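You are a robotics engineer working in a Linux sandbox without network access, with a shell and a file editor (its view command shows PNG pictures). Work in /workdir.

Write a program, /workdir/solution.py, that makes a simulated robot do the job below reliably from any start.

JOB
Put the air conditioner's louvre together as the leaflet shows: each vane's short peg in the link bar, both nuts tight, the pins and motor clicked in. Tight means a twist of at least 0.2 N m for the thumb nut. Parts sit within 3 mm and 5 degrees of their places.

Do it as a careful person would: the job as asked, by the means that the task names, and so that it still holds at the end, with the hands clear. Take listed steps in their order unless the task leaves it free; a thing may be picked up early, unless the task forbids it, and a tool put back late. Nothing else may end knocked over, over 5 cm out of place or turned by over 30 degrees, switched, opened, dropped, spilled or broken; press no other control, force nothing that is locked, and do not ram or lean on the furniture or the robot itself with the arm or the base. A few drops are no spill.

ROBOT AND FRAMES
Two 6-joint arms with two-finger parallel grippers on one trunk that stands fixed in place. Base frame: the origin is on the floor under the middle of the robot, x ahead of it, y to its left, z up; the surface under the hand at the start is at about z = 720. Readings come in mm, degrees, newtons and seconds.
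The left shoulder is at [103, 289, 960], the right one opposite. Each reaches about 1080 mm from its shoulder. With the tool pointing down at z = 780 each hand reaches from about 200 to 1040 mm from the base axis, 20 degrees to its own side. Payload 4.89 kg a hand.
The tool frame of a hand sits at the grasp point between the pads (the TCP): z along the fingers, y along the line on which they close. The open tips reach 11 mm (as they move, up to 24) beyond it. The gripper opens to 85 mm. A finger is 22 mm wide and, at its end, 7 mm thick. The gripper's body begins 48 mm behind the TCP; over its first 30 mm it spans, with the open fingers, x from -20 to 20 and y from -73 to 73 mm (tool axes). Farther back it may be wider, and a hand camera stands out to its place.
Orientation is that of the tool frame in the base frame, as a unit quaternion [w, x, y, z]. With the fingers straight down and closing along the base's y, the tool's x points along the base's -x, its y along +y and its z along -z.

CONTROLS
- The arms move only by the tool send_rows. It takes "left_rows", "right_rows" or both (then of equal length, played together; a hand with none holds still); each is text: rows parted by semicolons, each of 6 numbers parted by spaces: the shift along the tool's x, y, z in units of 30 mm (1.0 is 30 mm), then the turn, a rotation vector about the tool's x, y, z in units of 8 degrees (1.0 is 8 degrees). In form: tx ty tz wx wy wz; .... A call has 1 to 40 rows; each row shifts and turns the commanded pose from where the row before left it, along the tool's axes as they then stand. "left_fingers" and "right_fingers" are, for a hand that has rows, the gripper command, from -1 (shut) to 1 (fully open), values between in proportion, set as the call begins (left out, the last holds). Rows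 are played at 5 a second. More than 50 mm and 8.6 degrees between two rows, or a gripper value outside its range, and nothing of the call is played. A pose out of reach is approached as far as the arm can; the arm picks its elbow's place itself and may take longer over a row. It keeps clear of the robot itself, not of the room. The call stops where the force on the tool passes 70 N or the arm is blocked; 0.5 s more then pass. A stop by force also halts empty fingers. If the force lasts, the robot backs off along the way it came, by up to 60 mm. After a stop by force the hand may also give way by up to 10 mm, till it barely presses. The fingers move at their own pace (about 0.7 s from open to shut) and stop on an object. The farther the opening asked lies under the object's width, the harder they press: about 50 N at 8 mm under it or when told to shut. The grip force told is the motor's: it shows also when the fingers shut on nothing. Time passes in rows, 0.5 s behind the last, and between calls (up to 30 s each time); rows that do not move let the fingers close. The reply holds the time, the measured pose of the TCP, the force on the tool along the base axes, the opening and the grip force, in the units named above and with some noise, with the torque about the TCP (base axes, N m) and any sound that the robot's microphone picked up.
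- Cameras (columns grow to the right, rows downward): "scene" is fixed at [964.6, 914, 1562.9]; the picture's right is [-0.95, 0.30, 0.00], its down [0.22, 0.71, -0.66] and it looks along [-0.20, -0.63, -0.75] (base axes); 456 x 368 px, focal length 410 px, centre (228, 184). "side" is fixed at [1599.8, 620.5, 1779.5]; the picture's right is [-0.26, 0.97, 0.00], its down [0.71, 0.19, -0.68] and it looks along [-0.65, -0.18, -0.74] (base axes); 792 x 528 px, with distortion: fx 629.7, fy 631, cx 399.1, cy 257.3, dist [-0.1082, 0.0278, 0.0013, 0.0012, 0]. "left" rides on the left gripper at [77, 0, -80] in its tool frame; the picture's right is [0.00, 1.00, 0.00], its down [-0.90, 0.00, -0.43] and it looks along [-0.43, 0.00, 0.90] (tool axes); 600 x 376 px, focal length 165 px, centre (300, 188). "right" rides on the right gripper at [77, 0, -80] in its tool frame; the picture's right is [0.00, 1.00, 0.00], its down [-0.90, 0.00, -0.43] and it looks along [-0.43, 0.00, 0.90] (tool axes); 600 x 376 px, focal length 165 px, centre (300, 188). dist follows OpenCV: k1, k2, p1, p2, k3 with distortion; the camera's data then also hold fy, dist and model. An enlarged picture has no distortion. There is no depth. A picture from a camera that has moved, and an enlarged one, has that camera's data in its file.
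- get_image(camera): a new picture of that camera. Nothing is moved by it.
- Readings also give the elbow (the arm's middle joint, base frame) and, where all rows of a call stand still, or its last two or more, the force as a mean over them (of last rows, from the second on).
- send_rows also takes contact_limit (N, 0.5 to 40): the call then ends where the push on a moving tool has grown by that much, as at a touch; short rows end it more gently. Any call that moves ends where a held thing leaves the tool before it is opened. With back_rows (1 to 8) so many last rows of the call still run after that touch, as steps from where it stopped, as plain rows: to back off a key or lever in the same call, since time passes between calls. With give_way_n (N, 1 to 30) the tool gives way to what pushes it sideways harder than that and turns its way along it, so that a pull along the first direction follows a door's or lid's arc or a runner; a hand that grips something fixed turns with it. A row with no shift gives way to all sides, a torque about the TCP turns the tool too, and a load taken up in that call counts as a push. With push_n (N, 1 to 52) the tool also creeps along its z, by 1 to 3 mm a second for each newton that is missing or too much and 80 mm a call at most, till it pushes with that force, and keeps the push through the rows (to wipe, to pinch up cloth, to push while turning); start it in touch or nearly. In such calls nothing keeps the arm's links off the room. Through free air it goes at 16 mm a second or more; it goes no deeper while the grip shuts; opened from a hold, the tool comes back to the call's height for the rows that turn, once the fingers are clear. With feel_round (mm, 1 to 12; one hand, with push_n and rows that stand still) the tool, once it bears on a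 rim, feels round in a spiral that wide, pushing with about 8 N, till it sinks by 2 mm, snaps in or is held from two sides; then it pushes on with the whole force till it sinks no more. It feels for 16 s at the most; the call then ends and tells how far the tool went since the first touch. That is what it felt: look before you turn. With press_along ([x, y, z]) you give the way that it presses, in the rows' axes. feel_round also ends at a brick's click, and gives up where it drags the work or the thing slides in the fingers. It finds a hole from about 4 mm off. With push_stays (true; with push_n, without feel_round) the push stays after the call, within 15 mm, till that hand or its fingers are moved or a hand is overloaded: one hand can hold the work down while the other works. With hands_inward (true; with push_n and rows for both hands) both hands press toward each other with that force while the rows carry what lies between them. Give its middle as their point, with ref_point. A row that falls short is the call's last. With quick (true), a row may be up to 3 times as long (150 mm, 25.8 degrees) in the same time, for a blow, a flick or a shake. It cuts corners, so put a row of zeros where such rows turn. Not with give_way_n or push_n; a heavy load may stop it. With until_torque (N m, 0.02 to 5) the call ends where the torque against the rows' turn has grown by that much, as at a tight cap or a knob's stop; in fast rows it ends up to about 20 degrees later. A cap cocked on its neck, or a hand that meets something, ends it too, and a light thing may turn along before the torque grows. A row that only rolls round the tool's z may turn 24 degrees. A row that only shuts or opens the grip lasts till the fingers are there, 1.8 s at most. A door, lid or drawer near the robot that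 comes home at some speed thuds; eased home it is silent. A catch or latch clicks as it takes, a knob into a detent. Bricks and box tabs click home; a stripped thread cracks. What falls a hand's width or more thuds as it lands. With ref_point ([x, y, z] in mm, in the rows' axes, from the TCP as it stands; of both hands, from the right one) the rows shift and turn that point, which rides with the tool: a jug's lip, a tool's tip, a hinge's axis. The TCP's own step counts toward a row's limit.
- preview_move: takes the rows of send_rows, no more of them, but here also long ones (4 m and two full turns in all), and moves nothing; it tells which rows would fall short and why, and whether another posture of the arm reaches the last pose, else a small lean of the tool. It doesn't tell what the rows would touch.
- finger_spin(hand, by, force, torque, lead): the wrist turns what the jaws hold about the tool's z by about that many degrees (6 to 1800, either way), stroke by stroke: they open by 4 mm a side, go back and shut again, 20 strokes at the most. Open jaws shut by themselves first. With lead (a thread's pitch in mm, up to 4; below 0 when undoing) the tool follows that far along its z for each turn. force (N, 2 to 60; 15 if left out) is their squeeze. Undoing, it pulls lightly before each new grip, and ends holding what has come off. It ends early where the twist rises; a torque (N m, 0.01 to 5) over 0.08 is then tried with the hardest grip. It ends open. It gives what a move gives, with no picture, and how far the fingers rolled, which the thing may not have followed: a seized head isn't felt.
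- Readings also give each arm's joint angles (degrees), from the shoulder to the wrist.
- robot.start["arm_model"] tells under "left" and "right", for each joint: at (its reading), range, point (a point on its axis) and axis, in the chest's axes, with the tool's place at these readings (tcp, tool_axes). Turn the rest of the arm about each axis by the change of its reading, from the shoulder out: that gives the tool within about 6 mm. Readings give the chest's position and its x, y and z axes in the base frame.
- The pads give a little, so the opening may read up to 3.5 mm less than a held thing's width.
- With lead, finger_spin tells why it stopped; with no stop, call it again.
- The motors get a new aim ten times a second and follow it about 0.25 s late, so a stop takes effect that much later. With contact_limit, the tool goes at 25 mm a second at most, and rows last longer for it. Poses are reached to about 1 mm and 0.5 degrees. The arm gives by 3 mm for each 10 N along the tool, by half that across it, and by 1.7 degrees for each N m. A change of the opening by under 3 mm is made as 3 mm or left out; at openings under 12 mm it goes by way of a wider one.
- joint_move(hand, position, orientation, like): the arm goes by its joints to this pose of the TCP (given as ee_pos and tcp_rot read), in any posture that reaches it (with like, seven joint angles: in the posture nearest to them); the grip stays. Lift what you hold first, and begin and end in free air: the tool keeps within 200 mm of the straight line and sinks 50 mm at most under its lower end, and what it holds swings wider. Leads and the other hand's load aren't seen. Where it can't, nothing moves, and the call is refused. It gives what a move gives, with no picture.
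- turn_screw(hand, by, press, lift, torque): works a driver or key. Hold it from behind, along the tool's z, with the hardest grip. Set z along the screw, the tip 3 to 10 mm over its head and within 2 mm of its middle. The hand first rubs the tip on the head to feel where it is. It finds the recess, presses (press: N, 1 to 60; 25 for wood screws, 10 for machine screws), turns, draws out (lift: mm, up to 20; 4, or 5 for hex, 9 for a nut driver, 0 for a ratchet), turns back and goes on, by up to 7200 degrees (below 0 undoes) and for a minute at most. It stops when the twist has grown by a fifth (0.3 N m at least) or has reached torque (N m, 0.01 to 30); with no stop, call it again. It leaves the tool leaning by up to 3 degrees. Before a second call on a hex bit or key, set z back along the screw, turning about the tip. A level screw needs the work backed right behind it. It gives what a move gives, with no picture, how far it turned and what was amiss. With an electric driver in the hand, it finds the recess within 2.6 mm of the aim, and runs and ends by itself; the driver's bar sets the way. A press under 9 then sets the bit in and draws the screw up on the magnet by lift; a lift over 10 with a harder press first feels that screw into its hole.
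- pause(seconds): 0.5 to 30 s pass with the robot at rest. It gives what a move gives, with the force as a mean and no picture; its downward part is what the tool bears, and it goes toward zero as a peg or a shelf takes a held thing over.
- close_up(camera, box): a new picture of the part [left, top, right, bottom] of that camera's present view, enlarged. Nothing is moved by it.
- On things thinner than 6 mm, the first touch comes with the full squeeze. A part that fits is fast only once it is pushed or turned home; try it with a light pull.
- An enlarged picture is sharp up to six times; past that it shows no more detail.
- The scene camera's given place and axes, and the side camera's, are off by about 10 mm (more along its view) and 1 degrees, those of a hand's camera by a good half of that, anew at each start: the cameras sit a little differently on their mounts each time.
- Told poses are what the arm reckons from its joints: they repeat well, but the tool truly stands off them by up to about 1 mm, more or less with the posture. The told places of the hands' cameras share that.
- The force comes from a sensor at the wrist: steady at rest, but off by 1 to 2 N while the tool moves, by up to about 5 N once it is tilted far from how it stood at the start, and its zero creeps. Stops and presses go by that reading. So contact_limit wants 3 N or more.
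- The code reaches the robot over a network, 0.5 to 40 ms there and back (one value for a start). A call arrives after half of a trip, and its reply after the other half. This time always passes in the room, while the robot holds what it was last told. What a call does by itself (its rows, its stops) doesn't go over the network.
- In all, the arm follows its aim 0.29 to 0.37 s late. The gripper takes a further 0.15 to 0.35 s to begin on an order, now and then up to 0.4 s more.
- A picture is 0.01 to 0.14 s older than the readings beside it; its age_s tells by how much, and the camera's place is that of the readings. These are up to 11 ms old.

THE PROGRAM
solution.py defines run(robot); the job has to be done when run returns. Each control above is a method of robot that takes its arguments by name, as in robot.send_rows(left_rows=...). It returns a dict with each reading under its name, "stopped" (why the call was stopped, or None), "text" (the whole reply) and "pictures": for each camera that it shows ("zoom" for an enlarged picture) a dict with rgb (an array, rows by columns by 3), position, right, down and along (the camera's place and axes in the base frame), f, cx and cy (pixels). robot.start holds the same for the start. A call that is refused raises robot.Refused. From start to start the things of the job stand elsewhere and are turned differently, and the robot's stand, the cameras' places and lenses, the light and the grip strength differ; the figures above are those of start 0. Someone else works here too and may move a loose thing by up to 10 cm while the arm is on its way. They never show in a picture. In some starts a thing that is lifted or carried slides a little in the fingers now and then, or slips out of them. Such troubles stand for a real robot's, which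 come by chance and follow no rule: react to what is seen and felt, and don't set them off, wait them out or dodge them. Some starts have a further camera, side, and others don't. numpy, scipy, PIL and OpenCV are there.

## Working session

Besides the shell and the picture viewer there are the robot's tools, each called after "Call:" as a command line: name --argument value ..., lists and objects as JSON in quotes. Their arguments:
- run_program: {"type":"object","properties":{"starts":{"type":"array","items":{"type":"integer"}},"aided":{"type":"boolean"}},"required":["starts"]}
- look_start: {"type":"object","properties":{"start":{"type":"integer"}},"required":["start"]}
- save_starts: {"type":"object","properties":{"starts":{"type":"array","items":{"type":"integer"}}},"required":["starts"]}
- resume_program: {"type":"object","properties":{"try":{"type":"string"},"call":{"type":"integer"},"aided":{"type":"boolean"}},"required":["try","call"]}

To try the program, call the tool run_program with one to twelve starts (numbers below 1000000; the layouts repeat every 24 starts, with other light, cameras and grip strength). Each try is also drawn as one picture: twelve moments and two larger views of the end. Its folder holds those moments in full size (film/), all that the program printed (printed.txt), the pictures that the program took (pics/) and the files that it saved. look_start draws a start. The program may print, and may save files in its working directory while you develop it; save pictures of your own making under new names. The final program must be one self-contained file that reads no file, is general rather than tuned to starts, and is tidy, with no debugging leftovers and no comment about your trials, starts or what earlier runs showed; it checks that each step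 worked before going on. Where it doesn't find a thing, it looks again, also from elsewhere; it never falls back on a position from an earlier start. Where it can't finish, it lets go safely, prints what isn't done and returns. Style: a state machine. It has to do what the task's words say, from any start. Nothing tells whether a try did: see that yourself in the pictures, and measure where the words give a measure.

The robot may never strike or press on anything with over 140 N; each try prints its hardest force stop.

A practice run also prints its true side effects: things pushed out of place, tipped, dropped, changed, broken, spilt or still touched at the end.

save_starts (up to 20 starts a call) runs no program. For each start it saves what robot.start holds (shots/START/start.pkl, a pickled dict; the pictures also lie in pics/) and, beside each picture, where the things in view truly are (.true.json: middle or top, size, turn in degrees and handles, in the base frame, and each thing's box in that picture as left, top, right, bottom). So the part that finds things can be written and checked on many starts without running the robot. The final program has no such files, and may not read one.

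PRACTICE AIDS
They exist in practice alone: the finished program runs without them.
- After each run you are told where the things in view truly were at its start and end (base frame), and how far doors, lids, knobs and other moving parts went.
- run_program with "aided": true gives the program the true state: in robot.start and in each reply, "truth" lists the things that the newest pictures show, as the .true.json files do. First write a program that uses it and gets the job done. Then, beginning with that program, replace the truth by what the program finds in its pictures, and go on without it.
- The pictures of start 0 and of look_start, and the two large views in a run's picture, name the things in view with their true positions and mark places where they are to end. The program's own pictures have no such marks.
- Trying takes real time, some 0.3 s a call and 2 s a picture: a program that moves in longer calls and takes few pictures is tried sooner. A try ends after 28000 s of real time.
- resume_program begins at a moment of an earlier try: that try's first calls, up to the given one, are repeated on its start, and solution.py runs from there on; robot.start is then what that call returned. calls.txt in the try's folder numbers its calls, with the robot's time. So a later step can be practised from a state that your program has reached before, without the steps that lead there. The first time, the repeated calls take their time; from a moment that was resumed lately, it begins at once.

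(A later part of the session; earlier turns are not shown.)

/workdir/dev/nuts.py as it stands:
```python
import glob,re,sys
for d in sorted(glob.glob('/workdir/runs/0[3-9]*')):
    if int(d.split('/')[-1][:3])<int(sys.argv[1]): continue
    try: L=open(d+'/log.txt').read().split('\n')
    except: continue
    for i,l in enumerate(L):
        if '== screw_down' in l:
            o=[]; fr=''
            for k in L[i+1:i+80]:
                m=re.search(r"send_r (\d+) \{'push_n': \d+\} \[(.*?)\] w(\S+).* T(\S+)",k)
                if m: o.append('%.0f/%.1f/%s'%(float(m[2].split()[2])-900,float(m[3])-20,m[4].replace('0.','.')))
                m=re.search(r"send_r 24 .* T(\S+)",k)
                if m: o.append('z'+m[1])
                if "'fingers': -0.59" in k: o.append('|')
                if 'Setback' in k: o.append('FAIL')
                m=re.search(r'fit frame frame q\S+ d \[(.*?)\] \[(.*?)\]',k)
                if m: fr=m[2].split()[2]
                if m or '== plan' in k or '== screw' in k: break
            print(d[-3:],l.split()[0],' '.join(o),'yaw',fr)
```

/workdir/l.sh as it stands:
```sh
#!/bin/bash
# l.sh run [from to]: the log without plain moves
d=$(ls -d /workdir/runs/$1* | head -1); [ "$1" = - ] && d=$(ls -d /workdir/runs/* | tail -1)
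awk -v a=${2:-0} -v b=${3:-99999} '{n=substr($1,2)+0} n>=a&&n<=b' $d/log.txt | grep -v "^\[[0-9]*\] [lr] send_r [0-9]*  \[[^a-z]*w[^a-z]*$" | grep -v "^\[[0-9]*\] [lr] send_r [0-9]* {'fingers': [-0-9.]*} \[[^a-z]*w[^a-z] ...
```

```bash
cd /workdir && cat src/60_plans.py src/50_planning.py
```

```text
# ---------------------------------------------------------------- choosing grasps

CLEAR_OF_FRAME = {LINK: 160, VANE: 160, RAIL: 45, NUT: 35, PIN: 45, MOTOR: 45}       # heights over a part's place


def seats(arm, kind, grasp, target):
    """The poses, all alike to the target, in which this arm can fit the part with this grasp."""
    if not is_for_fitting(kind, grasp):
        return []
    spins = [0] if kind is VANE else np.array([0, 180]) + (90 - bearing(grasp.pose.y)) * (kind in ROUND)
    poses = [target @ Pose(R=turn(EZ, spin)) for spin in spins]
    return [pose for pose in poses if arm.reaches(pose @ grasp.pose, CLEAR_OF_FRAME[kind] * EZ)]


def fitting_grasps(arm, kind, target):
    return [grasp for grasp in standard_grasps(kind) if seats(arm, kind, grasp, target)]


class Pick:
    """How a thing is to be picked up."""

    def __init__(self, thing, arm, grasp, opening, cost):
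        self.thing, self.arm, self.grasp, self.opening, self.cost = thing, arm, grasp, opening, cost


def is_covered(cell, thing):
    balls = placed(thing.kind.shape.balls, thing.pose)
    others = [other.body for other in cell.parts if other is not thing]
    return any(gap_to_shapes(balls + [0, 0, rise, 0], others, 1) < -0.5 for rise in (6, 9, 12, 15, 18, 24))


def room_for_fingers(thing, grasp, bodies):
    """What the lack of room between the bodies costs, and the opening with which the fingers get in best."""
    options = [(np.inf, 0)]
    for margin in MARGINS:
        opening = round(grasp.width + 2 * margin)
        balls = placed(np.vstack([hand_balls(opening), hand_balls(round(grasp.width))]), thing.pose @ grasp.pose)
        below = gap_to_shapes(balls, bodies, 2)
        if below > 0.5 and grasp.fits(thing.kind, margin):
            beside = gap_to_shapes(balls + [0, 0, 2.5, 0], bodies, 3)
            options.append((4 * (3 - beside) + 2 * (2 - below) + 20 / margin - 3, opening))
    return min(options)


def roomiest(thing, arm, grasps, bodies):
    """The best pick by one of these grasps, which all have the same direction; None if none has room."""
    best = None
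    for grasp in grasps:
        if best and grasp.cost >= best.cost:
            break
        lack, opening = room_for_fingers(thing, grasp, bodies)
        if grasp.cost + lack < (best.cost if best else np.inf):
            best = Pick(thing, arm, grasp, opening, grasp.cost + lack)
    return best


def has_way_in(arm, tool, opening, bodies):
    """Whether the arm can go straight to this pose of the tool, along the fingers."""
    return (arm.reaches(tool, -BACK_OFF * tool.z) and gap_to_shapes(arm.posture(arm.solve(tool))[1], bodies, 20) > 15
            and all(gap_to_shapes(placed(hand_balls(opening), tool.shifted(-back * tool.z)), bodies, 1) > 0.5
                    for back in (8, 16, 30, BACK_OFF)))


def best_pick(cell, things, target):
    """The surest way to pick up one of these things for that target, or with no target just to move it.

    Gives None if there is no way."""
    kind, options = things[0].kind, []
    lasts = {arm: fitting_grasps(arm, kind, target) if target else [] for arm in cell.arms}
    for thing in things:
        burden = 25 * is_covered(cell, thing) + 60 * max(0.85 - thing.support, 0)
        for grasps, flip, arm in itertools.product(pick_grasps(thing, cell.bodies(thing)), (False, True), cell.arms):
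            grasps = [grasp.flipped() for grasp in grasps] if flip else grasps
            tool = thing.pose @ grasps[0].pose
            tries = cell.tries_near(tool)
            if tries < 2 and arm.reaches(tool, -BACK_OFF * tool.z):
                ready = not target or seats(arm, kind, grasps[0], target)
                risk = 15 * tries + 0.25 * np.linalg.norm(cell.way_inward(thing.pose(grasps[0].tips[None])))
                for passes in [0] if ready else [n for n, fitter in ((1, cell.other(arm)), (2, arm)) if lasts[fitter]]:
                    cost = burden + risk + 7 * passes + 0.02 * np.linalg.norm(tool.p - arm.base)
                    options.append((cost + grasps[0].cost, cost, thing, arm, grasps, passes))
    picks = []
    for least, cost, thing, arm, grasps, passes in sorted(options, key=lambda option: option[0]):
        if picks and (least >= min(pick.cost for pick in picks) or len(picks) > 9):
            break
        bodies, fitter = cell.bodies(without=thing), cell.other(arm) if passes == 1 else arm
        pick = roomiest(thing, arm, grasps, bodies)
        if (pick and has_way_in(arm, thing.pose @ pick.grasp.pose, pick.opening, bodies)
                and (not passes or any(next_grasps(kind, pick.grasp, passes, lasts[fitter])))):
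            pick.cost += cost
            picks.append(pick)
    return min(picks, key=lambda pick: pick.cost, default=None)


def way_up(cell, arm):
    """How the arm lifts its load out of the tray: away from the table's edge, as far as there is room."""
    inward = cell.way_inward(placed(arm.load.shape.balls, arm.load_pose)[:, :3])
    for share in (1, 0.6, 0.3):
        way = share * inward + 45 * EZ
        stops = [arm.solve(arm.pose.shifted(part * way)) for part in (0.25, 0.5, 0.75, 1)]
        if arm.reaches(arm.pose, way) and all(stop is not None and cell.clearance(arm, stop) > 3 for stop in stops):
            return way
    return 45 * EZ


def station(cell, giver, taking):
    """The pose, low over a tray, at which the giver can hand its load to the other hand; None if there is none."""
    grasps = {giver: giver.grasp, cell.other(giver): taking}
    left, right = (grasps[arm].pose for arm in cell.arms)
    axes = axes_from(left.z - right.z, left.z + right.z + 0.2 * left.x)
    middle, bodies = (left.p + right.p) / 2, cell.bodies()
    tray = cell.trays[0].pose.p
    inward = unit(np.array([600, 0, TABLE]) - tray)
    options = grid((0, 70, 140, 240, -70), (0, -70, 70), (90, 120, 150, 190, 240), (0, -20, 20, -40, 40),
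                   (0, -20, 20), range(-180, 180, 30))
    for along, aside, height, swing, slope, roll in options[np.argsort(np.abs(options) @ [.15, .3, .3, .25, .3, .1])]:
        rotation = axes_from(turn(heading(swing), slope) @ heading(swing - 90), -EZ) @ turn(EZ, roll) @ axes.T
        pose = Pose(tray + along * inward + aside * np.cross(EZ, inward) + height * EZ - rotation @ middle, rotation)
        groups = []
        for arm, grasp in grasps.items():
            tool = pose @ grasp.pose
            if not arm.reaches(tool, -BACK_OFF * tool.z, spare=4):
                break
            balls = arm.balls(arm.solve(tool))
            if height_over_table(balls) < 55 or gap_to_shapes(balls, bodies, 30) < ROOM:
                break
            groups.append((balls, arm.posture(arm.solve(tool))[1]))
        else:
            if min(gap_between(groups[0][0], groups[1][1]), gap_between(groups[0][1], groups[1][0])) > 30:
                return pose
    return None


def next_pass(cell, giver, target):
    """The grasp by which the other hand takes the load on its way to the target, and the load's pose meanwhile.

    Gives None if the load cannot be passed on as it is held."""
    for passes, fitter in ((1, cell.other(giver)), (2, giver)):
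        lasts = fitting_grasps(fitter, giver.load, target)
        for taking in itertools.islice(next_grasps(giver.load, giver.grasp, passes, lasts), 4):
            pose = station(cell, giver, taking)
            if pose:
                return taking, pose
    return None


# ---------------------------------------------------------------- making room

EASY_REACH = 800.0          # from an arm's base, level
VERTICAL_REACH = 900.0      # as far as the tool gets with the fingers straight down
OVERHANG = 105.0            # how far a tray may be slid along or across itself and is still safe on the table
PINCH_OPENING = 16          # the opening with which the fingers go in between the vanes
STRADDLE = 10               # the opening with which the fingertips ride on a thing


def crowding(kind, pose, bodies, margin=16):
    """The share of the floor under and round a lying thing that the bodies take up."""
    balls = placed(evenly(kind.shape.balls, 16), pose)
    ring = np.array([heading(angle)[:2] for angle in range(0, 360, 45)])
    rings = [ball[:2] + ring * (ball[3] + margin * share) for ball in balls for share in (0.4, 1)]
    spots = np.vstack([balls[:, :2], *rings])
    layers = [np.column_stack([spots, np.tile([TABLE + height, radius], (len(spots), 1))])
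              for height, radius in ((8, 3), (18, 6))]
    return np.mean(gaps_to_shapes(np.vstack(layers), bodies, 1) < 0)


def remoteness(cell, place, reach=EASY_REACH):
    return max(np.linalg.norm((place - cell.nearest_arm(place).base)[:2]) - reach, 0)


def in_the_way(cell, kind, target):
    """The loose parts that lie where a part of that kind has to go in."""
    bodies = [(kind.shape, target.shifted(rise * EZ)) for rise in (0, 15, 30)]
    return [part for part in cell.parts if gap_to_shapes(placed(part.kind.shape.balls, part.pose), bodies, 10) < 8]


def resting_place(cell, arm):
    """The tool's pose for laying its load down as flat as can be, on a free part of a tray."""
    kind, held, bodies = arm.load, arm.grasp.pose.inverse(), cell.bodies()
    stances = []
    for pitch in range(-40, 41, 10):
        tool = pointing_down([0, 0, 0], 0) @ Pose(R=turn(EY, pitch))
        load = placed(kind.shape.balls, tool @ held)
        bottom = height_over_table(np.vstack([load, placed(hand_balls(round(arm.width)), tool)])) + TABLE
        cost = load[:, 2].mean() - bottom + abs(pitch) / 20
        stances.append((cost, tool.shifted(-np.r_[load[:, :2].mean(0), bottom])))
    stance = min(stances, key=lambda entry: entry[0])[1]
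    spots = [tray.pose(spot) for tray in cell.trays for spot in grid(range(-125, 126, 25), range(-90, 91, 30), [5])]
    options = []
    for spot, yaw in itertools.product(spots, range(0, 360, 30)):
        tool = Pose(spot, turn(EZ, yaw)) @ stance
        if arm.reaches(tool, BACK_OFF * EZ):
            cost = 1000 * crowding(kind, tool @ held, bodies) + remoteness(cell, spot) + 50 * cell.tries_near(tool)
            options.append((cost + 0.05 * np.linalg.norm(tool.p - arm.pose.p), tool))
    for _, tool in sorted(options, key=lambda option: option[0]):
        if gap_to_shapes(arm.balls(arm.solve(tool), round(arm.width) + 10) + [0, 0, 3, 0], bodies, 3) > 2:
            return tool
    raise Setback(f"there is no room to put the {kind.name} down")


def riding_poses(cell, thing):
    """Arms and poses of their tools at which the fingertips just touch the top of the thing."""
    grip = GRIPS[thing.kind][0]
    if thing.kind in ROUND:
        spots = [thing.pose((grip.low + grip.high) / 2 * EZ)]
    else:
        spots = [thing.middle + along * thing.pose.R[:, 2 * (thing.kind is VANE)] for along in (0, -35, 35)]
    for lean, spot, arm in itertools.product((0, 15, 30, 42), spots, cell.arms):
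        outward = bearing(spot - arm.base)
        for facing in (outward, outward + 180) if lean else bearing(thing.pose.z) + np.array([0, 180]):
            tool = Pose(R=turn(heading(outward - 90), lean)) @ pointing_down([0, 0, 0], facing)
            tips = placed(finger_ends(STRADDLE), tool)
            lowest = tips[tips[:, 2] < tips[:, 2].min() + 1, :3].mean(0)
            for height in np.arange(30, -10, -1.0):
                pose = tool.shifted(spot + height * EZ - lowest)
                if gap_to_shapes(placed(hand_balls(STRADDLE), pose), [thing.body], 1) < 0.3:
                    yield from [(arm, pose, lean)] if arm.reaches(pose, BACK_OFF * EZ) else []
                    break


def best_drag(cell, thing):
    """How the fingertips can best drag a thing that no hand gets hold of: the arm, the tool's pose and the shift."""
    bodies, balls = cell.bodies(without=thing), placed(thing.kind.shape.balls, thing.pose) + [0, 0, 2, 0]
    needed = min(gap_to_shapes(balls, bodies, 1), 0) - 0.7
    step, moves = 2.5 if thing.kind in ROUND else 10.0, []
    for direction in map(heading, range(0, 360, 15)):
        for shift in np.outer(np.arange(1, 9) * step, direction):
            if gap_to_shapes(balls + [*shift, 0], bodies, 1) < needed:
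                break
            off_trays = min(np.abs(tray.pose.local(thing.middle + shift)[:2] * [1 / TRAY_LENGTH, 1 / TRAY_WIDTH]).max()
                            for tray in cell.trays) - 0.5
            moves.append((200 * crowding(thing.kind, thing.pose.shifted(shift), bodies, 12) + 150 * max(off_trays, 0)
                          + 0.5 * remoteness(cell, thing.middle + shift) + 0.05 * np.linalg.norm(shift), shift))
    moves = [(cost, shift) for cost, shift in moves if np.linalg.norm(shift) > 2.5 * step]
    options = [(cost + 0.3 * lean + 40 * cell.tries_near(pose.shifted(shift)), arm, pose, shift)
               for arm, pose, lean in riding_poses(cell, thing) for cost, shift in moves]
    for _, arm, pose, shift in sorted(options, key=lambda option: option[0]):
        if arm.reaches(pose.shifted(shift), BACK_OFF * EZ) and all(
                gap_to_shapes(placed(hand_balls(STRADDLE), pose.shifted(share * shift)), bodies, 2) > 1
                for share in np.linspace(0, 1, 5)):
            return arm, pose, shift
    return None


def is_within_reach(cell, frame):
    """Whether all the parts that are left could be fitted if the frame had this pose."""
    return all(any(seats(arm, kind, grasp, (frame @ place).shifted(12 * unit((frame.p - arm.base) * [1, 1, 0])))
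                   for arm in cell.arms for grasp in standard_grasps(kind))
               for kind, place in LEAFLET[cell.steps_done:])


def frame_shift(cell):
    """The shortest shift that brings the frame within reach, past the other things if that can be."""
    frame, options = cell.frame.pose, []
    balls, bodies = placed(frame_after(0).shape.balls, frame) + [0, 0, 2, -1], cell.bodies(without=cell.frame)
    for swing in (0, -15, 15, -30, 30, -45, 45):
        direction, hits = heading(bearing(cell.nearest_arm(frame.p).base - frame.p) + swing), 0
        for distance in range(10, 150, 10):
            hits += gap_to_shapes(balls + [*(distance * direction), 0], bodies, 1) < 0
            if is_within_reach(cell, frame.shifted((distance - 10) * direction)):
                options.append((distance + 50 * hits, distance * direction))
                break
    if not options:
        raise Setback("the frame is out of reach")
    return min(options, key=lambda option: option[0])[1]


def tray_shift(cell, part):
    """The shift of the vane tray that brings a remote part on it as near as need be or can be; None if none helps."""
    tray, options = cell.trays[1], []
    balls = placed(tray.kind.shape.balls, tray.pose)
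    others = [cell.frame, cell.trays[0], *(other for other in cell.parts if not is_over(tray, other.middle))]
    bodies, slid = [other.body for other in others], cell.shifts.get(tray.kind.name, 0)
    needed = min(gap_to_shapes(balls, bodies) - 2, 10)
    for swing in (0, -15, 15, -30, 30, -45, 45):
        direction = heading(bearing(cell.nearest_arm(part.middle).base - part.middle) + swing)
        for shift in np.outer(range(10, 160, 10), direction):
            overhang = np.abs((slid + shift) @ tray.pose.R).max()
            if overhang > OVERHANG or gap_to_shapes(balls + [*shift, 0], bodies) < needed:
                break
            gain = remoteness(cell, part.middle, VERTICAL_REACH) - remoteness(cell, part.middle + shift, VERTICAL_REACH)
            if gain > 25 and is_over(tray, part.middle):
                options.append((gain - 0.1 * np.linalg.norm(shift), shift))
    return max(options, key=lambda option: option[0])[1] if options else None


def best_handle(cell, thing, shift):
    """The arm, the width and the tool's pose in the thing's frame for sliding the frame or the vane tray that far."""
    (width, grasps), bodies = handles(thing.kind), cell.bodies(without=thing)
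    options = []
    for grasp, arm in itertools.product(grasps, cell.arms):
        tool = thing.pose @ grasp
        if all(arm.reaches(tool.shifted(by), 70 * EZ) for by in (0, shift)):
            cost = np.linalg.norm(tool.p - arm.base) + 3 * angle_between(tool.z, -EZ) + 100 * cell.tries_near(tool)
            options.append((cost + 0.1 * abs(arm.solve(tool)[5]), arm, tool, grasp))
    for _, arm, tool, grasp in sorted(options, key=lambda option: option[0]):
        if gap_to_shapes(placed(hand_balls(round(width + 2 * MARGINS[0])), tool), bodies, 3) > 2:
            return arm, width, grasp
    raise Setback(f"no hand gets hold of the {thing.kind.name}")


def best_pinch(cell, place):
    """The arm and the tool's pose in the frame for pinching the blade of the vane at that place."""
    origin = cell.frame.pose(place.p)
    bodies = [(shape, pose) for shape, pose in cell.assembly()
              if shape is not VANE.shape or np.linalg.norm(pose.p - origin) > 1]
    bodies += cell.bodies(without=cell.frame)
    for pinch in blade_pinches():
        tool = cell.frame.pose @ place @ pinch
        for arm in sorted(cell.arms, key=lambda arm: np.linalg.norm(tool.p - arm.base)):
            if (has_way_in(arm, tool, PINCH_OPENING, bodies)
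                    and gap_to_shapes(placed(hand_balls(PINCH_OPENING), tool), bodies, 2) > 1):
                return arm, place @ pinch
    raise Setback("no hand gets at the vane that has swung")


# ---------------------------------------------------------------- ways through the room

ROOM = 25.0     # the gap that is kept on the way


def sweep(arm, start, end):
    """Joint angles from start to end, a row apart."""
    if np.abs(end - start).max() < 0.01:
        return []
    poses = [arm.posture(joints)[0] for joints in np.linspace(start, end, 7)]
    pace = max((np.array(a.gap_to(b)) / [ROW_SHIFT, ROW_TURN]).max() for a, b in zip(poses, poses[1:]))
    return list(np.linspace(start, end, int(6.2 * pace) + 2)[1:])


def detours(arm, joints):
    """Postures near this one: raised, lowered, or with the tool drawn back along the fingers."""
    pose = arm.posture(joints)[0]
    raised = [joints - angle * np.array([0, 1, 0, 1, 0, 0]) for angle in (0, 4, 9, 16, 26, -4, -9)]
    drawn_back = [arm.solve(pose.shifted(-back * pose.z)) for back in (70, 160)]
    return [stop for stop in raised + drawn_back if stop is not None and stop[3] > JOINT_RANGES[3, 0] - 5]


def shortest_way(arm, stops, is_clear):
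    """Joint angles from the first of the stops to the second, by way of others where need be; or None."""
    lengths, legs = np.linalg.norm(stops[:, None] - stops, axis=2) + 1, {}
    while True:
        before, path = dijkstra(lengths, indices=0, return_predecessors=True)[1], [1]
        if before[1] < 0:
            return None
        while path[0]:
            path.insert(0, before[path[0]])
        for a, b in zip(path, path[1:]):
            if (a, b) not in legs:
                legs[a, b] = sweep(arm, stops[a], stops[b])
                if not all(map(is_clear, reversed(legs[a, b]))):
                    lengths[a, b] = lengths[b, a] = 0
                    break
        else:
            return [joints for leg in zip(path, path[1:]) for joints in legs[leg]]


def route(arm, end, clearance):
    """Tool poses that lead to these joint angles, round what stands in the way; None if there is no way.

    Where the arm begins or ends close to something, the gap that is kept grows with the turn from there."""
    ends = np.array([arm.joints, end])
    gaps = np.array([clearance(joints) - 2 for joints in ends])
    stops = [*detours(arm, ends[0])[1:], *detours(arm, end)[1:], *detours(arm, ends.mean(0))]
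    stops += [np.r_[stop[:5], roll] for stop in (*ends, ends.mean(0)) for roll in ends[:, 5] if roll != stop[5]]
    for room, growth in ((ROOM, 1.0), (ROOM, 0.0), (ROOM / 2, 0.0)):
        def is_clear(joints):
            return clearance(joints) >= min(room, *(gaps + growth * np.abs(ends - joints).max(1)))

        way = shortest_way(arm, np.array([*ends, *filter(is_clear, stops)]), is_clear)
        if way is not None:
            return [arm.posture(joints)[0] for joints in way]
    return None
```

```bash
cd /workdir && cat src/45_grasps.py; cat dev/mock.py | head -60; cat build.sh
```

```text
# ---------------------------------------------------------------- ways to hold a part

class Grip:
    """A stretch of a part that the pads can close on.

    It runs from low to high along the z axis of the pose at, and is gripped across that pose's y axis,
    or from any side if it is round. The cost tells how much less sure it is than the part's best grip."""

    def __init__(self, low, high, width, is_round=True, cost=0.0, at=Pose()):
        self.low, self.high, self.width, self.is_round, self.cost, self.at = low, high, width, is_round, cost, at


def end_to_end(low, high):
    """The grip on both ends of a round part that reaches from low to high along its z axis."""
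    return Grip(-1, 1, high - low, False, 10, Pose([0, 0, (low + high) / 2], turn(EX, 90)))


ON_BLADE = Pose([0, sum(BLADE) / 2, 0])
BLADE_WIDTH = BLADE[1] - BLADE[0]
LENGTHWISE = turn(EY, 90)

# The first grip of each part is the one by which it is fitted.
GRIPS = {
    VANE: [Grip(84, 111, BLADE_WIDTH, False, 4, ON_BLADE), Grip(111, 122, 14.9), Grip(-13.7, 0, 6.8, cost=4),
           Grip(12, 37, BLADE_WIDTH, False, 2, ON_BLADE), Grip(44, 69, BLADE_WIDTH, False, 3, ON_BLADE)],
    PIN: [Grip(0, 12, 14.0), Grip(-16.5, 0, 5.8), end_to_end(-SHANK, 12)],
    MOTOR: [Grip(0, 19, 28.0), Grip(-16.5, 0, 5.8, cost=2), end_to_end(-SHANK, 19)],
    NUT: [Grip(8, 20, 27.4), Grip(0, 8, 15.8), end_to_end(0, 20)],
    LINK: [Grip(4, 17.5, 41.6, False, 0, Pose(R=turn(EZ, 90))),
           *(Grip(x - 12, x + 12, 12.0, False, 8, Pose([0, 0, -3], LENGTHWISE)) for x in (-50, 50))],
    RAIL: [Grip(x - 12, x + 12, 34.0, False, abs(x) / 5, Pose([0, 0, 6], LENGTHWISE)) for x in (0, -40, 40)],
}
MARGINS = (6.5, 3.5, 2.0)   # how far from the part each open finger passes: with room, and in tight places
BACK_OFF = 50.0             # the straight way to and from a grasp
STEEPEST_LEAN = 55.0


class Grasp:
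    """The tool's pose in the frame of a part that it holds by one of its grips."""

    def __init__(self, grip, pose, cost=0.0):
        self.grip, self.width, self.pose, self.cost = grip, grip.width, pose, cost

    tips = property(lambda self: self.pose(fingertip(self.width) * EZ))

    def flipped(self):
        return Grasp(self.grip, self.pose @ Pose(R=turn(EZ, 180)), self.cost)

    def fits(self, kind, margin=0.6):
        """Whether the fingers keep clear of the part while each is still that far from the grip."""
        return gap_to_shapes(hand_balls(self.width + 2 * margin, 1.5), [(kind.shape, self.pose.inverse())], 1) > 0.1


@functools.lru_cache(None)
def pad_places(grip, slant):
    """Where the tool can stand slant degrees off the grip's axis: its axes, and places and costs, best first."""
    axes = turn(EY, slant) @ np.diag([-1.0, 1, -1])
    middle, length = (grip.low + grip.high) / 2 * EZ, grip.high - grip.low
    line = np.outer(np.linspace(-0.5, 0.5, 21) * length, axes[2])
    deepest = length / 2 - 1.7 if slant % 180 == 0 else 14
    offsets = grid(np.arange(-13.5, 14, 1.5), [0], np.arange(deepest, -6, -1.0))        # of the middle of the tips
    on_pad = line - offsets[:, None]
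    inside = np.minimum(PAD_WIDTH / 2 - np.abs(on_pad[..., 0]), -on_pad[..., 2])
    shares = np.interp(inside, (2 if grip.width < 8 else 1, 4), (0, 1)).mean(1)     # the tips ride over a thin peg
    costs = grip.cost + 14 * (1 - shares) + 0.1 * np.abs(offsets[:, 0]) + 0.15 * np.abs(offsets[:, 2] - 9)
    order = [i for i in np.argsort(costs) if shares[i] > 0.25]
    return axes, middle + (offsets[order] - fingertip(grip.width) * EZ) @ axes.T, costs[order]


@functools.lru_cache(None)
def finger_ends(width):
    """A few points round the ends of the fingers, shut to that width and just open: a quick stand-in for them."""
    shut, open_ = (fingertip(opening) for opening in (width, width + 2 * MARGINS[-1]))
    along, side = np.linspace(-1, 1, 4) * PAD_WIDTH / 2, width / 2 + MARGINS[-1]
    points = np.vstack([grid(along, [width / 2], [shut], [0]),
                        grid(along, [side + PAD_THICKNESS], [open_, open_ - 6], [0]),
                        grid([-6, 6], [side + 13], [open_ - 7, open_ - 13], [0])])
    return np.vstack([points, points * [1, -1, 1, 1]])


def grasps_on(kind, grip, slant, side, bodies=(), extra=0.0):
    """The grasps with that slant and from that side of the grip's axis (degrees round it), best first.

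    The ends of the fingers keep clear of the bodies, whose poses are given in the part's frame."""
    at = grip.at @ Pose(R=turn(EZ, side))
    axes, places, costs = pad_places(grip, slant)
    axes, places = at.R @ axes, at(places)
    ends = placed(finger_ends(grip.width), Pose(R=axes)) + np.pad(places, ((0, 0), (0, 1)))[:, None]
    clear = gaps_to_shapes(ends.reshape(-1, 4), bodies, 1).reshape(ends.shape[:2]).min(1, initial=1) > 0.5
    grasps = (Grasp(grip, Pose(place, axes), cost + extra) for place, cost in zip(places[clear], costs[clear]))
    return (grasp for grasp in grasps if grasp.fits(kind))


@functools.lru_cache(None)
def standard_grasps(kind):
    """A choice of grasps for a part in free air, best first."""
    grasps = []
    for grip, slant in itertools.product(GRIPS[kind], (0, 45, 90, 135, 180)):
        for side in range(0, 360 if slant % 180 else 180, 30 if grip.is_round else 180):
            grasp = next((grasp for grasp in grasps_on(kind, grip, slant, side) if grasp.fits(kind, MARGINS[0])), None)
            grasps += [grasp, grasp.flipped()] if grasp and grasp.cost < grip.cost + 10 else []
    return sorted(grasps, key=lambda grasp: grasp.cost)


def is_for_fitting(kind, grasp):
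    """Whether the tool holds the part from straight above, by its first grip."""
    return grasp.grip is GRIPS[kind][0] and angle_between(grasp.pose.z, -EZ) < 12


def pick_grasps(thing, bodies):
    """For each way for the tool to come from above, the best few grasps between the bodies."""
    bodies = [(shape, thing.pose.inverse() @ pose) for shape, pose in bodies]
    for grip in GRIPS[thing.kind]:
        up = (thing.pose @ grip.at).R[2]
        sides = (0, 180)
        if grip.is_round:
            sides = bearing(up) + (np.arange(0, 360, 15) if abs(up[2]) > 0.85 else np.array([0, -12, 12, -25, 25]))
        for slant, side in itertools.product(range(0, 181, 15), sides):
            axes = thing.pose.R @ grip.at.R @ turn(EZ, side) @ turn(EY, slant)
            lean, roll = angle_between(axes[:, 2], EZ), abs(angle_between(axes[:, 1], EZ) - 90)
            if lean < STEEPEST_LEAN and (slant % 180 or (side - sides[0]) % 360 < 179):
                grasps = grasps_on(thing.kind, grip, slant, side, bodies, 0.12 * lean + 0.2 * roll)
                grasps = list(itertools.islice(grasps, 12))
                yield from [grasps] if grasps else []


def tips_at(place, facing, lean, width):
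    """The tool's pose with the tips at that place, the camera toward that bearing and the hand leaning toward it."""
    return pointing_down(place, facing) @ Pose(R=turn(EY, -lean)) @ Pose(-fingertip(width) * EZ)


def handles(kind):
    """The width of the frame's posts or the vane tray's sockets, and the poses of the tool for sliding it by them."""
    if kind is VANE_TRAY:
        return SOCKET_WIDTH, [tips_at([*socket, 9], facing, lean, SOCKET_WIDTH) for socket in VANE_SOCKETS
                              for facing in range(0, 360, 30) for lean in (0, -15)]
    return POST_WIDTH, [pointing_down([x, 0, POST_HEIGHT + 4], facing) for x in STUDS for facing in (0, 180)]


def blade_pinches():
    """Poses of the tool, from a fitted vane's place, for pinching an edge of its blade; the surest first."""
    for side, depth, height, leans in ((1, 16.5, 92, (20, 35, 50, 10)), (1, 18.2, 100, [0]), (-1, 7, 70, (50, 65))):
        for lean in leans:
            place = [0, side * (depth + PAD_WIDTH / 2 * np.cos(np.radians(lean))), height]
            yield from (tips_at(place, side * facing, sign * lean, 0) for facing, sign in ((90, 1), (-90, -1)))


def hands_gap(giving, taking):
    """The least gap between two hands while one takes a part from the other."""
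    gaps = []
    for moving, still in ((taking, giving), (giving, taking)):
        body = [(hand_shape(round(still.width)), still.pose)]
        width = round(moving.width)
        for opening, back in ((width, 0), *((width + 2 * MARGINS[0], back) for back in (0, 20, BACK_OFF))):
            tool = moving.pose.shifted(-back * moving.pose.z)
            gaps.append(gap_to_shapes(placed(hand_balls(opening), tool), body, 10))
            if gaps[-1] < 0:
                return gaps[-1]
    return min(gaps)


def next_grasps(kind, grasp, passes, lasts):
    """The grasps by which the other hand can take the part over, so that so many passes end in one of the lasts."""
    for least, most in ((4, np.inf), (1.5, 4)):
        for taking in standard_grasps(kind) if passes > 1 and lasts else lasts:
            if least < hands_gap(grasp, taking) <= most:
                if passes == 1 or any(next_grasps(kind, taking, passes - 1, lasts)):
                    yield taking
class Mock:
    def __init__(s,n=0):
        s.start={k:v for k,v in pickle.load(open(f'/workdir/shots/{n%24}/start.pkl','rb')).items() if k!='pictures'}; s.rd=dict(s.start); s.rows=0; s.calls=0
        s.arms={h:Arm(None,h,s.rd) for h in('left','right')}
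    class Refused(Exception): pass
    def send_rows(s,**k):
        s.calls+=1
        for h,a in s.arms.items():
            if h+'_rows' in k:
                P=a.pose; q=a.joints
                for r in k[h+'_rows'].split(';'):
                    t=np.array(r.split(),float); s.rows+=1
                    assert np.linalg.norm(t[:3])*30<50 and (np.linalg.norm(t[3:])*8<8.6 or (np.linalg.norm(t[3:5])<1e-3 and abs(t[5])*8<=24)),t
                    P=P.nudged(t*np.repeat([30,np.radians(8)],3)); q1=a.solve(P)
                    if q1 is not None: q=q1
                    else: print('   mock: no ik on the way',h,q)
                s.rd[h+'_ee_pos']=P.p; s.rd[h+'_tcp_rot']=np.roll(Rotation.from_matrix(P.R).as_quat(),1); s.rd[h+'_joint angles']=np.insert(q,2,0)
                if h+'_fingers' in k: s.rd[h+'_grip_width']=(k[h+'_fingers']+1)*42.5
        return dict(s.rd,stopped=None,text='')
    def close_up(s,camera,box):
        c=s.arms[camera].pose@CAMERA_MOUNT; z=600/(box[2]-box[0])
        return dict(pictures=dict(zoom=dict(rgb=np.full((376,600,3),100,np.uint8),f=165.2*z,cx=(300-box[0])*z,cy=(188-box[1])*z,along=c.z,down=c.y)))
#!/bin/bash
cd /workdir; cat src/*.py "$@" > solution.py; python3 -c "import ast;ast.parse(open('solution.py').read())"
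```

```bash
cd /workdir && ./build.sh dev/lib2.py && awk 'length>120' src/*.py; python3 -c "import solution"
```

```text
(no output)
```

Call:
run_program --starts '[152,142,132,146]'

```text
start 152: the program ran to its end; ended at 2475 s after 944 calls; force stops 0; side effects: none; picture: runs/034_start152/film.png
truly, at the start (base frame, mm): louvre frame middle [837.0, 143.0, 805.0], turned 161.0 degrees; link bar middle [594.0, -92.0, 748.0], turned -45.0 degrees; louvre vane middle [988.0, 300.0, 742.0], turned -39.0 degrees; louvre vane middle [878.0, 380.0, 733.0], turned 142.0 degrees; louvre vane middle [984.0, 452.0, 732.0], turned 139.0 degrees; louvre vane middle [1034.0, 321.0, 730.0], turned 162.0 degrees; louvre vane middle [980.0, 445.0, 736.0], turned 139.0 degrees; louvre vane middle [934.0, 304.0, 732.0], turned -128.0 degrees; louvre vane middle [1095.0, 241.0, 730.0], turned 163.0 degrees; top rail middle [640.0, -46.0, 741.0], turned -45.0 degrees; thumb nut middle [636.0, 31.0, 732.0], turned 140.0 degrees; thumb nut middle [400.0, -87.0, 734.0], turned -33.0 degrees; pivot pin middle [590.0, -149.0, 731.0], turned -150.0 degrees; pivot pin middle [724.0, -59.0, 727.0], turned 143.0 degrees; pivot pin middle [414.0, -9.0, 727.0], turned -89.0 degrees; pivot pin middle [504.0, 30.0, 731.0], turned -83.0 degrees
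truly, at the end (base frame, mm): louvre frame middle [835.0, 141.0, 805.0], turned 161.0 degrees; link bar middle [830.0, 123.0, 748.0], turned 161.0 degrees; louvre vane middle [866.0, 125.0, 797.0], turned 162.0 degrees; louvre vane middle [930.0, 103.0, 797.0], turned 161.0 degrees; louvre vane middle [834.0, 136.0, 797.0], turned 162.0 degrees; louvre vane middle [769.0, 158.0, 797.0], turned 163.0 degrees; louvre vane middle [898.0, 114.0, 797.0], turned 161.0 degrees; louvre vane middle [801.0, 147.0, 797.0], turned 161.0 degrees; louvre vane middle [737.0, 169.0, 797.0], turned 161.0 degrees; top rail middle [835.0, 139.0, 873.0], turned -19.0 degrees; thumb nut middle [705.0, 185.0, 888.0], turned -122.0 degrees; thumb nut middle [964.0, 96.0, 888.0], turned -48.0 degrees; pivot pin middle [900.0, 117.0, 874.0], turned 173.0 degrees; pivot pin middle [739.0, 173.0, 874.0], turned -178.0 degrees; pivot pin middle [803.0, 151.0, 874.0], turned 160.0 degrees; pivot pin middle [867.0, 128.0, 874.0], turned 174.0 degrees
[252] Setback: the fingers did not get down to the vane
[759] Setback: the pin is no longer where it was seen
[913] swings -1.5 -2.9 -0.4 -0.2 -0.7 1.8 0.3
[943] swings -0.1 -2.3 -0.8 2.2 0.5 1.2 0.1
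[944] The louvre is together.

start 142: the program ran to its end; ended at 2219 s after 847 calls; force stops 0; side effects: none; picture: runs/034_start142/film.png
truly, at the start (base frame, mm): louvre frame middle [725.0, 166.0, 805.0], turned -73.0 degrees; link bar middle [523.0, -21.0, 748.0], turned -45.0 degrees; louvre vane middle [791.0, 376.0, 732.0], turned 45.0 degrees; louvre vane middle [926.0, 382.0, 735.0], turned -153.0 degrees; louvre vane middle [1085.0, 463.0, 733.0], turned -135.0 degrees; louvre vane middle [866.0, 511.0, 733.0], turned 104.0 degrees; louvre vane middle [1032.0, 521.0, 733.0], turned -135.0 degrees; louvre vane middle [816.0, 485.0, 734.0], turned 134.0 degrees; louvre vane middle [871.0, 328.0, 734.0], turned -135.0 degrees; top rail middle [569.0, 25.0, 741.0], turned -45.0 degrees; thumb nut middle [422.0, 26.0, 734.0], turned 109.0 degrees; thumb nut middle [349.0, 64.0, 730.0], turned 35.0 degrees; pivot pin middle [480.0, -13.0, 731.0], turned -47.0 degrees; pivot pin middle [381.0, 94.0, 727.0], turned 105.0 degrees; pivot pin middle [428.0, 85.0, 731.0], turned 76.0 degrees; pivot pin middle [375.0, -18.0, 731.0], turned -2.0 degrees
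truly, at the end (base frame, mm): louvre frame middle [725.0, 167.0, 805.0], turned -72.0 degrees; link bar middle [742.0, 172.0, 748.0], turned -72.0 degrees; louvre vane middle [709.0, 233.0, 797.0], turned -72.0 degrees; louvre vane middle [740.0, 136.0, 797.0], turned -72.0 degrees; louvre vane middle [750.0, 103.0, 797.0], turned -73.0 degrees; louvre vane middle [729.0, 168.0, 797.0], turned -72.0 degrees; louvre vane middle [760.0, 71.0, 797.0], turned -72.0 degrees; louvre vane middle [719.0, 201.0, 797.0], turned -73.0 degrees; louvre vane middle [698.0, 265.0, 797.0], turned -72.0 degrees; top rail middle [725.0, 167.0, 873.0], turned -72.0 degrees; thumb nut middle [683.0, 297.0, 888.0], turned -179.0 degrees; thumb nut middle [767.0, 36.0, 888.0], turned -173.0 degrees; pivot pin middle [746.0, 102.0, 874.0], turned 34.0 degrees; pivot pin middle [714.0, 199.0, 874.0], turned 108.0 degrees; pivot pin middle [704.0, 232.0, 874.0], turned 99.0 degrees; pivot pin middle [694.0, 264.0, 874.0], turned 81.0 degrees
[711] Setback: the right hand falls short
[804] swings -3.3 1.0 -3.5 0.7 -4.1 -0.4 -4.4
[846] swings 0.4 0.7 -0.7 -0.5 -0.4 -1.6 -0.1
[847] The louvre is together.

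start 132: the program ran to its end; ended at 2313 s after 891 calls; force stops 1, the hardest at 70 N; side effects: none; picture: runs/034_start132/film.png
truly, at the start (base frame, mm): louvre frame middle [771.0, 234.0, 805.0], turned 142.0 degrees; link bar middle [536.0, -8.0, 748.0], turned -47.0 degrees; louvre vane middle [1090.0, 421.0, 733.0], turned 45.0 degrees; louvre vane middle [948.0, 423.0, 740.0], turned 129.0 degrees; louvre vane middle [854.0, 444.0, 730.0], turned 115.0 degrees; louvre vane middle [1000.0, 360.0, 743.0], turned 139.0 degrees; louvre vane middle [856.0, 513.0, 733.0], turned 135.0 degrees; louvre vane middle [979.0, 530.0, 732.0], turned 48.0 degrees; louvre vane middle [1074.0, 379.0, 742.0], turned 103.0 degrees; top rail middle [584.0, 37.0, 741.0], turned -47.0 degrees; thumb nut middle [486.0, -146.0, 734.0], turned 38.0 degrees; thumb nut middle [397.0, -46.0, 734.0], turned -5.0 degrees; pivot pin middle [367.0, 39.0, 731.0], turned -59.0 degrees; pivot pin middle [516.0, -35.0, 731.0], turned -170.0 degrees; pivot pin middle [397.0, 100.0, 727.0], turned 154.0 degrees; pivot pin middle [436.0, 147.0, 727.0], turned 129.0 degrees
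truly, at the end (base frame, mm): louvre frame middle [769.0, 232.0, 805.0], turned 141.0 degrees; link bar middle [759.0, 218.0, 748.0], turned 141.0 degrees; louvre vane middle [687.0, 292.0, 797.0], turned 142.0 degrees; louvre vane middle [793.0, 207.0, 797.0], turned 142.0 degrees; louvre vane middle [820.0, 186.0, 797.0], turned 142.0 degrees; louvre vane middle [740.0, 250.0, 797.0], turned 142.0 degrees; louvre vane middle [846.0, 165.0, 797.0], turned 142.0 degrees; louvre vane middle [767.0, 228.0, 797.0], turned 143.0 degrees; louvre vane middle [714.0, 271.0, 797.0], turned 142.0 degrees; top rail middle [770.0, 232.0, 873.0], turned -39.0 degrees; thumb nut middle [876.0, 147.0, 888.0], turned 19.0 degrees; thumb nut middle [663.0, 318.0, 888.0], turned -51.0 degrees; pivot pin middle [849.0, 168.0, 875.0], turned 124.0 degrees; pivot pin middle [743.0, 253.0, 874.0], turned 161.0 degrees; pivot pin middle [690.0, 295.0, 874.0], turned -42.0 degrees; pivot pin middle [823.0, 189.0, 874.0], turned 122.0 degrees
[151] Setback: the vane did not come up
[206] Setback: the fingers did not get hold of the vane
[222] Setback: the vane is not seen in the left hand
[875] swings 0.8 0.9 -0.5 0.9 -1.0 -1.1 0.0
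[890] swings 1.2 0.8 -0.4 1.0 -0.7 -1.0 -0.1
[891] The louvre is together.

start 146: the program ran to its end; ended at 2190 s after 810 calls; force stops 0; side effects: none; picture: runs/034_start146/film.png
truly, at the start (base frame, mm): louvre frame middle [695.0, 154.0, 805.0], turned -66.0 degrees; link bar middle [523.0, -21.0, 748.0], turned -45.0 degrees; louvre vane middle [884.0, 488.0, 730.0], turned -59.0 degrees; louvre vane middle [870.0, 259.0, 732.0], turned 90.0 degrees; louvre vane middle [1036.0, 448.0, 733.0], turned 44.0 degrees; louvre vane middle [814.0, 405.0, 730.0], turned 23.0 degrees; louvre vane middle [937.0, 371.0, 730.0], turned 146.0 degrees; louvre vane middle [778.0, 335.0, 726.0], turned -135.0 degrees; louvre vane middle [949.0, 480.0, 743.0], turned -113.0 degrees; top rail middle [569.0, 25.0, 741.0], turned -45.0 degrees; thumb nut middle [301.0, 6.0, 731.0], turned -65.0 degrees; thumb nut middle [450.0, -167.0, 732.0], turned 20.0 degrees; pivot pin middle [348.0, 47.0, 727.0], turned -130.0 degrees; pivot pin middle [611.0, 54.0, 727.0], turned 60.0 degrees; pivot pin middle [441.0, -6.0, 731.0], turned -112.0 degrees; pivot pin middle [386.0, 102.0, 727.0], turned 51.0 degrees
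truly, at the end (base frame, mm): louvre frame middle [695.0, 154.0, 805.0], turned -67.0 degrees; link bar middle [711.0, 162.0, 748.0], turned 114.0 degrees; louvre vane middle [713.0, 125.0, 797.0], turned -67.0 degrees; louvre vane middle [672.0, 218.0, 797.0], turned -67.0 degrees; louvre vane middle [726.0, 93.0, 797.0], turned -66.0 degrees; louvre vane middle [659.0, 249.0, 797.0], turned -67.0 degrees; louvre vane middle [740.0, 62.0, 797.0], turned -66.0 degrees; louvre vane middle [686.0, 187.0, 797.0], turned -66.0 degrees; louvre vane middle [699.0, 156.0, 797.0], turned -67.0 degrees; top rail middle [695.0, 154.0, 873.0], turned -67.0 degrees; thumb nut middle [750.0, 28.0, 888.0], turned -103.0 degrees; thumb nut middle [641.0, 280.0, 888.0], turned -102.0 degrees; pivot pin middle [722.0, 92.0, 874.0], turned -79.0 degrees; pivot pin middle [735.0, 61.0, 874.0], turned -168.0 degrees; pivot pin middle [681.0, 186.0, 874.0], turned 88.0 degrees; pivot pin middle [668.0, 217.0, 875.0], turned -67.0 degrees
[445] Setback: the thumb nut did not come tight
[809] swings -0.8 -0.8 1.1 -0.2 -0.8 -0.4 0.3
[810] The louvre is together.
```

```bash
cd /workdir && python3 dev/nuts.py 34; echo; W=170 ./l.sh 034_start132 143 153; echo; W=170 ./l.sh 034_start142 704 714
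```

```text
132 [454] z-0.01 | 14/6.7/.15 14/6.7/.28 13/6.7/.24 12/6.7/.23 10/6.7/.15 9/6.7/.13 7/6.4/-.14 | 9/5.7/.13 9/5.7/.21 8/6.0/.40 yaw -0.12
132 [505] z-0.01 | 13/6.0/.18 12/6.0/.16 12/6.0/.29 12/6.0/.27 11/6.0/.33 yaw -0.39
142 [392] z0.01 | 14/6.4/.35 yaw 0.3
142 [428] z0.03 | 14/6.1/.24 14/6.1/.29 13/6.1/.36 yaw 0.09
146 [371] z-0.03 | 13/5.6/.02 12/5.6/.13 11/5.6/.13 11/5.6/.20 11/6.0/.20 10/6.0/.29 10/6.0/.39 yaw -0.05
146 [411] z-0.02 | 10/6.0/.23 9/6.0/.28 7/6.5/.21 | 8/6.9/.14 4/6.9/.14 | 7/6.9/-.04 2/6.5/.07 | 8/5.6/.20 6/6.0/.28 FAIL yaw 
146 [446] z-0.02 | 11/6.0/-.12 9/6.0/.35 yaw -0.17
152 [439] z0.00 | 12/6.9/.30 11/6.9/.31 10/6.9/.26 8/6.9/.21 6/6.9/.10 | 6/6.3/-.06 | 10/5.5/.19 9/6.0/.40 yaw 1.5
152 [488] z-0.01 | 9/6.9/.09 4/6.3/-.07 | 8/5.5/.10 7/6.0/.18 | 10/6.0/.26 10/6.0/.31 10/6.0/.33 9/6.3/.36 yaw -1.17

[144] fit pick_up vane q0.91 d [-0.14 0.56 -0.04] [0.2 0.28 0.03]
[146] l send_r 10 {cl: 4.0} [938.6 355.6 753.2] w27.6 F [0.5 0.5 0.3] 
[148] l send_r 5 {cl: 20} [938.8 355.3 772.8] w14.9 F [0.3 0.5 0. ] 
[149] l send_r 3 [938.5 355.2 817.8] w8.7 F [0.4 1.4 0.3] STOP row 3 the held thing left the tool; the commanded pose is now the measu 
[151] >>> Setback: the vane did not come up
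[151] == recover step 3 t369
[151] == plan step 3 t369
[151] == choose step 3 t369

[704] fit locate_load pin q0.91 d [0.51 0.36 -0.31] [0.21 -0.15 -0.36]
[704] == carry step 16 t1915 right grip0 slant 0 tips [-0.1 0.2 1.3]
[704] == fit step 16 t1915 right grip0 slant 0 tips [-0.1 0.2 1.3]
[706] fit locate_load pin q0.97 d [-0.03 0.04 0.06] [0.11 -0.19 0.1 ]
[706] fit frame frame q0.91 d [-0.32 -0.06 0.21] [0.01 -0. 0.16]
[708] fit locate_load pin q0.85 d [4.7 -0.77 -4.36] [-4.14 -18.1 -2.29]
[708] fit frame frame q0.79 d [-0.04 -0.56 0.27] [-0. -0. -0.7]
[711] >>> Setback: the right hand falls short
[711] == recover step 16 t1930 right grip0 slant 19 tips [0.8 -0. -4. ]
[713] r send_r 13 {cl: 5.0} [744.7 90.3 961.2] w13.6 F [-1. -0.4 -1.2] 
[713] == carry step 16 t1934 right grip0 slant 19 tips [0.8 -0. -4. ]
```

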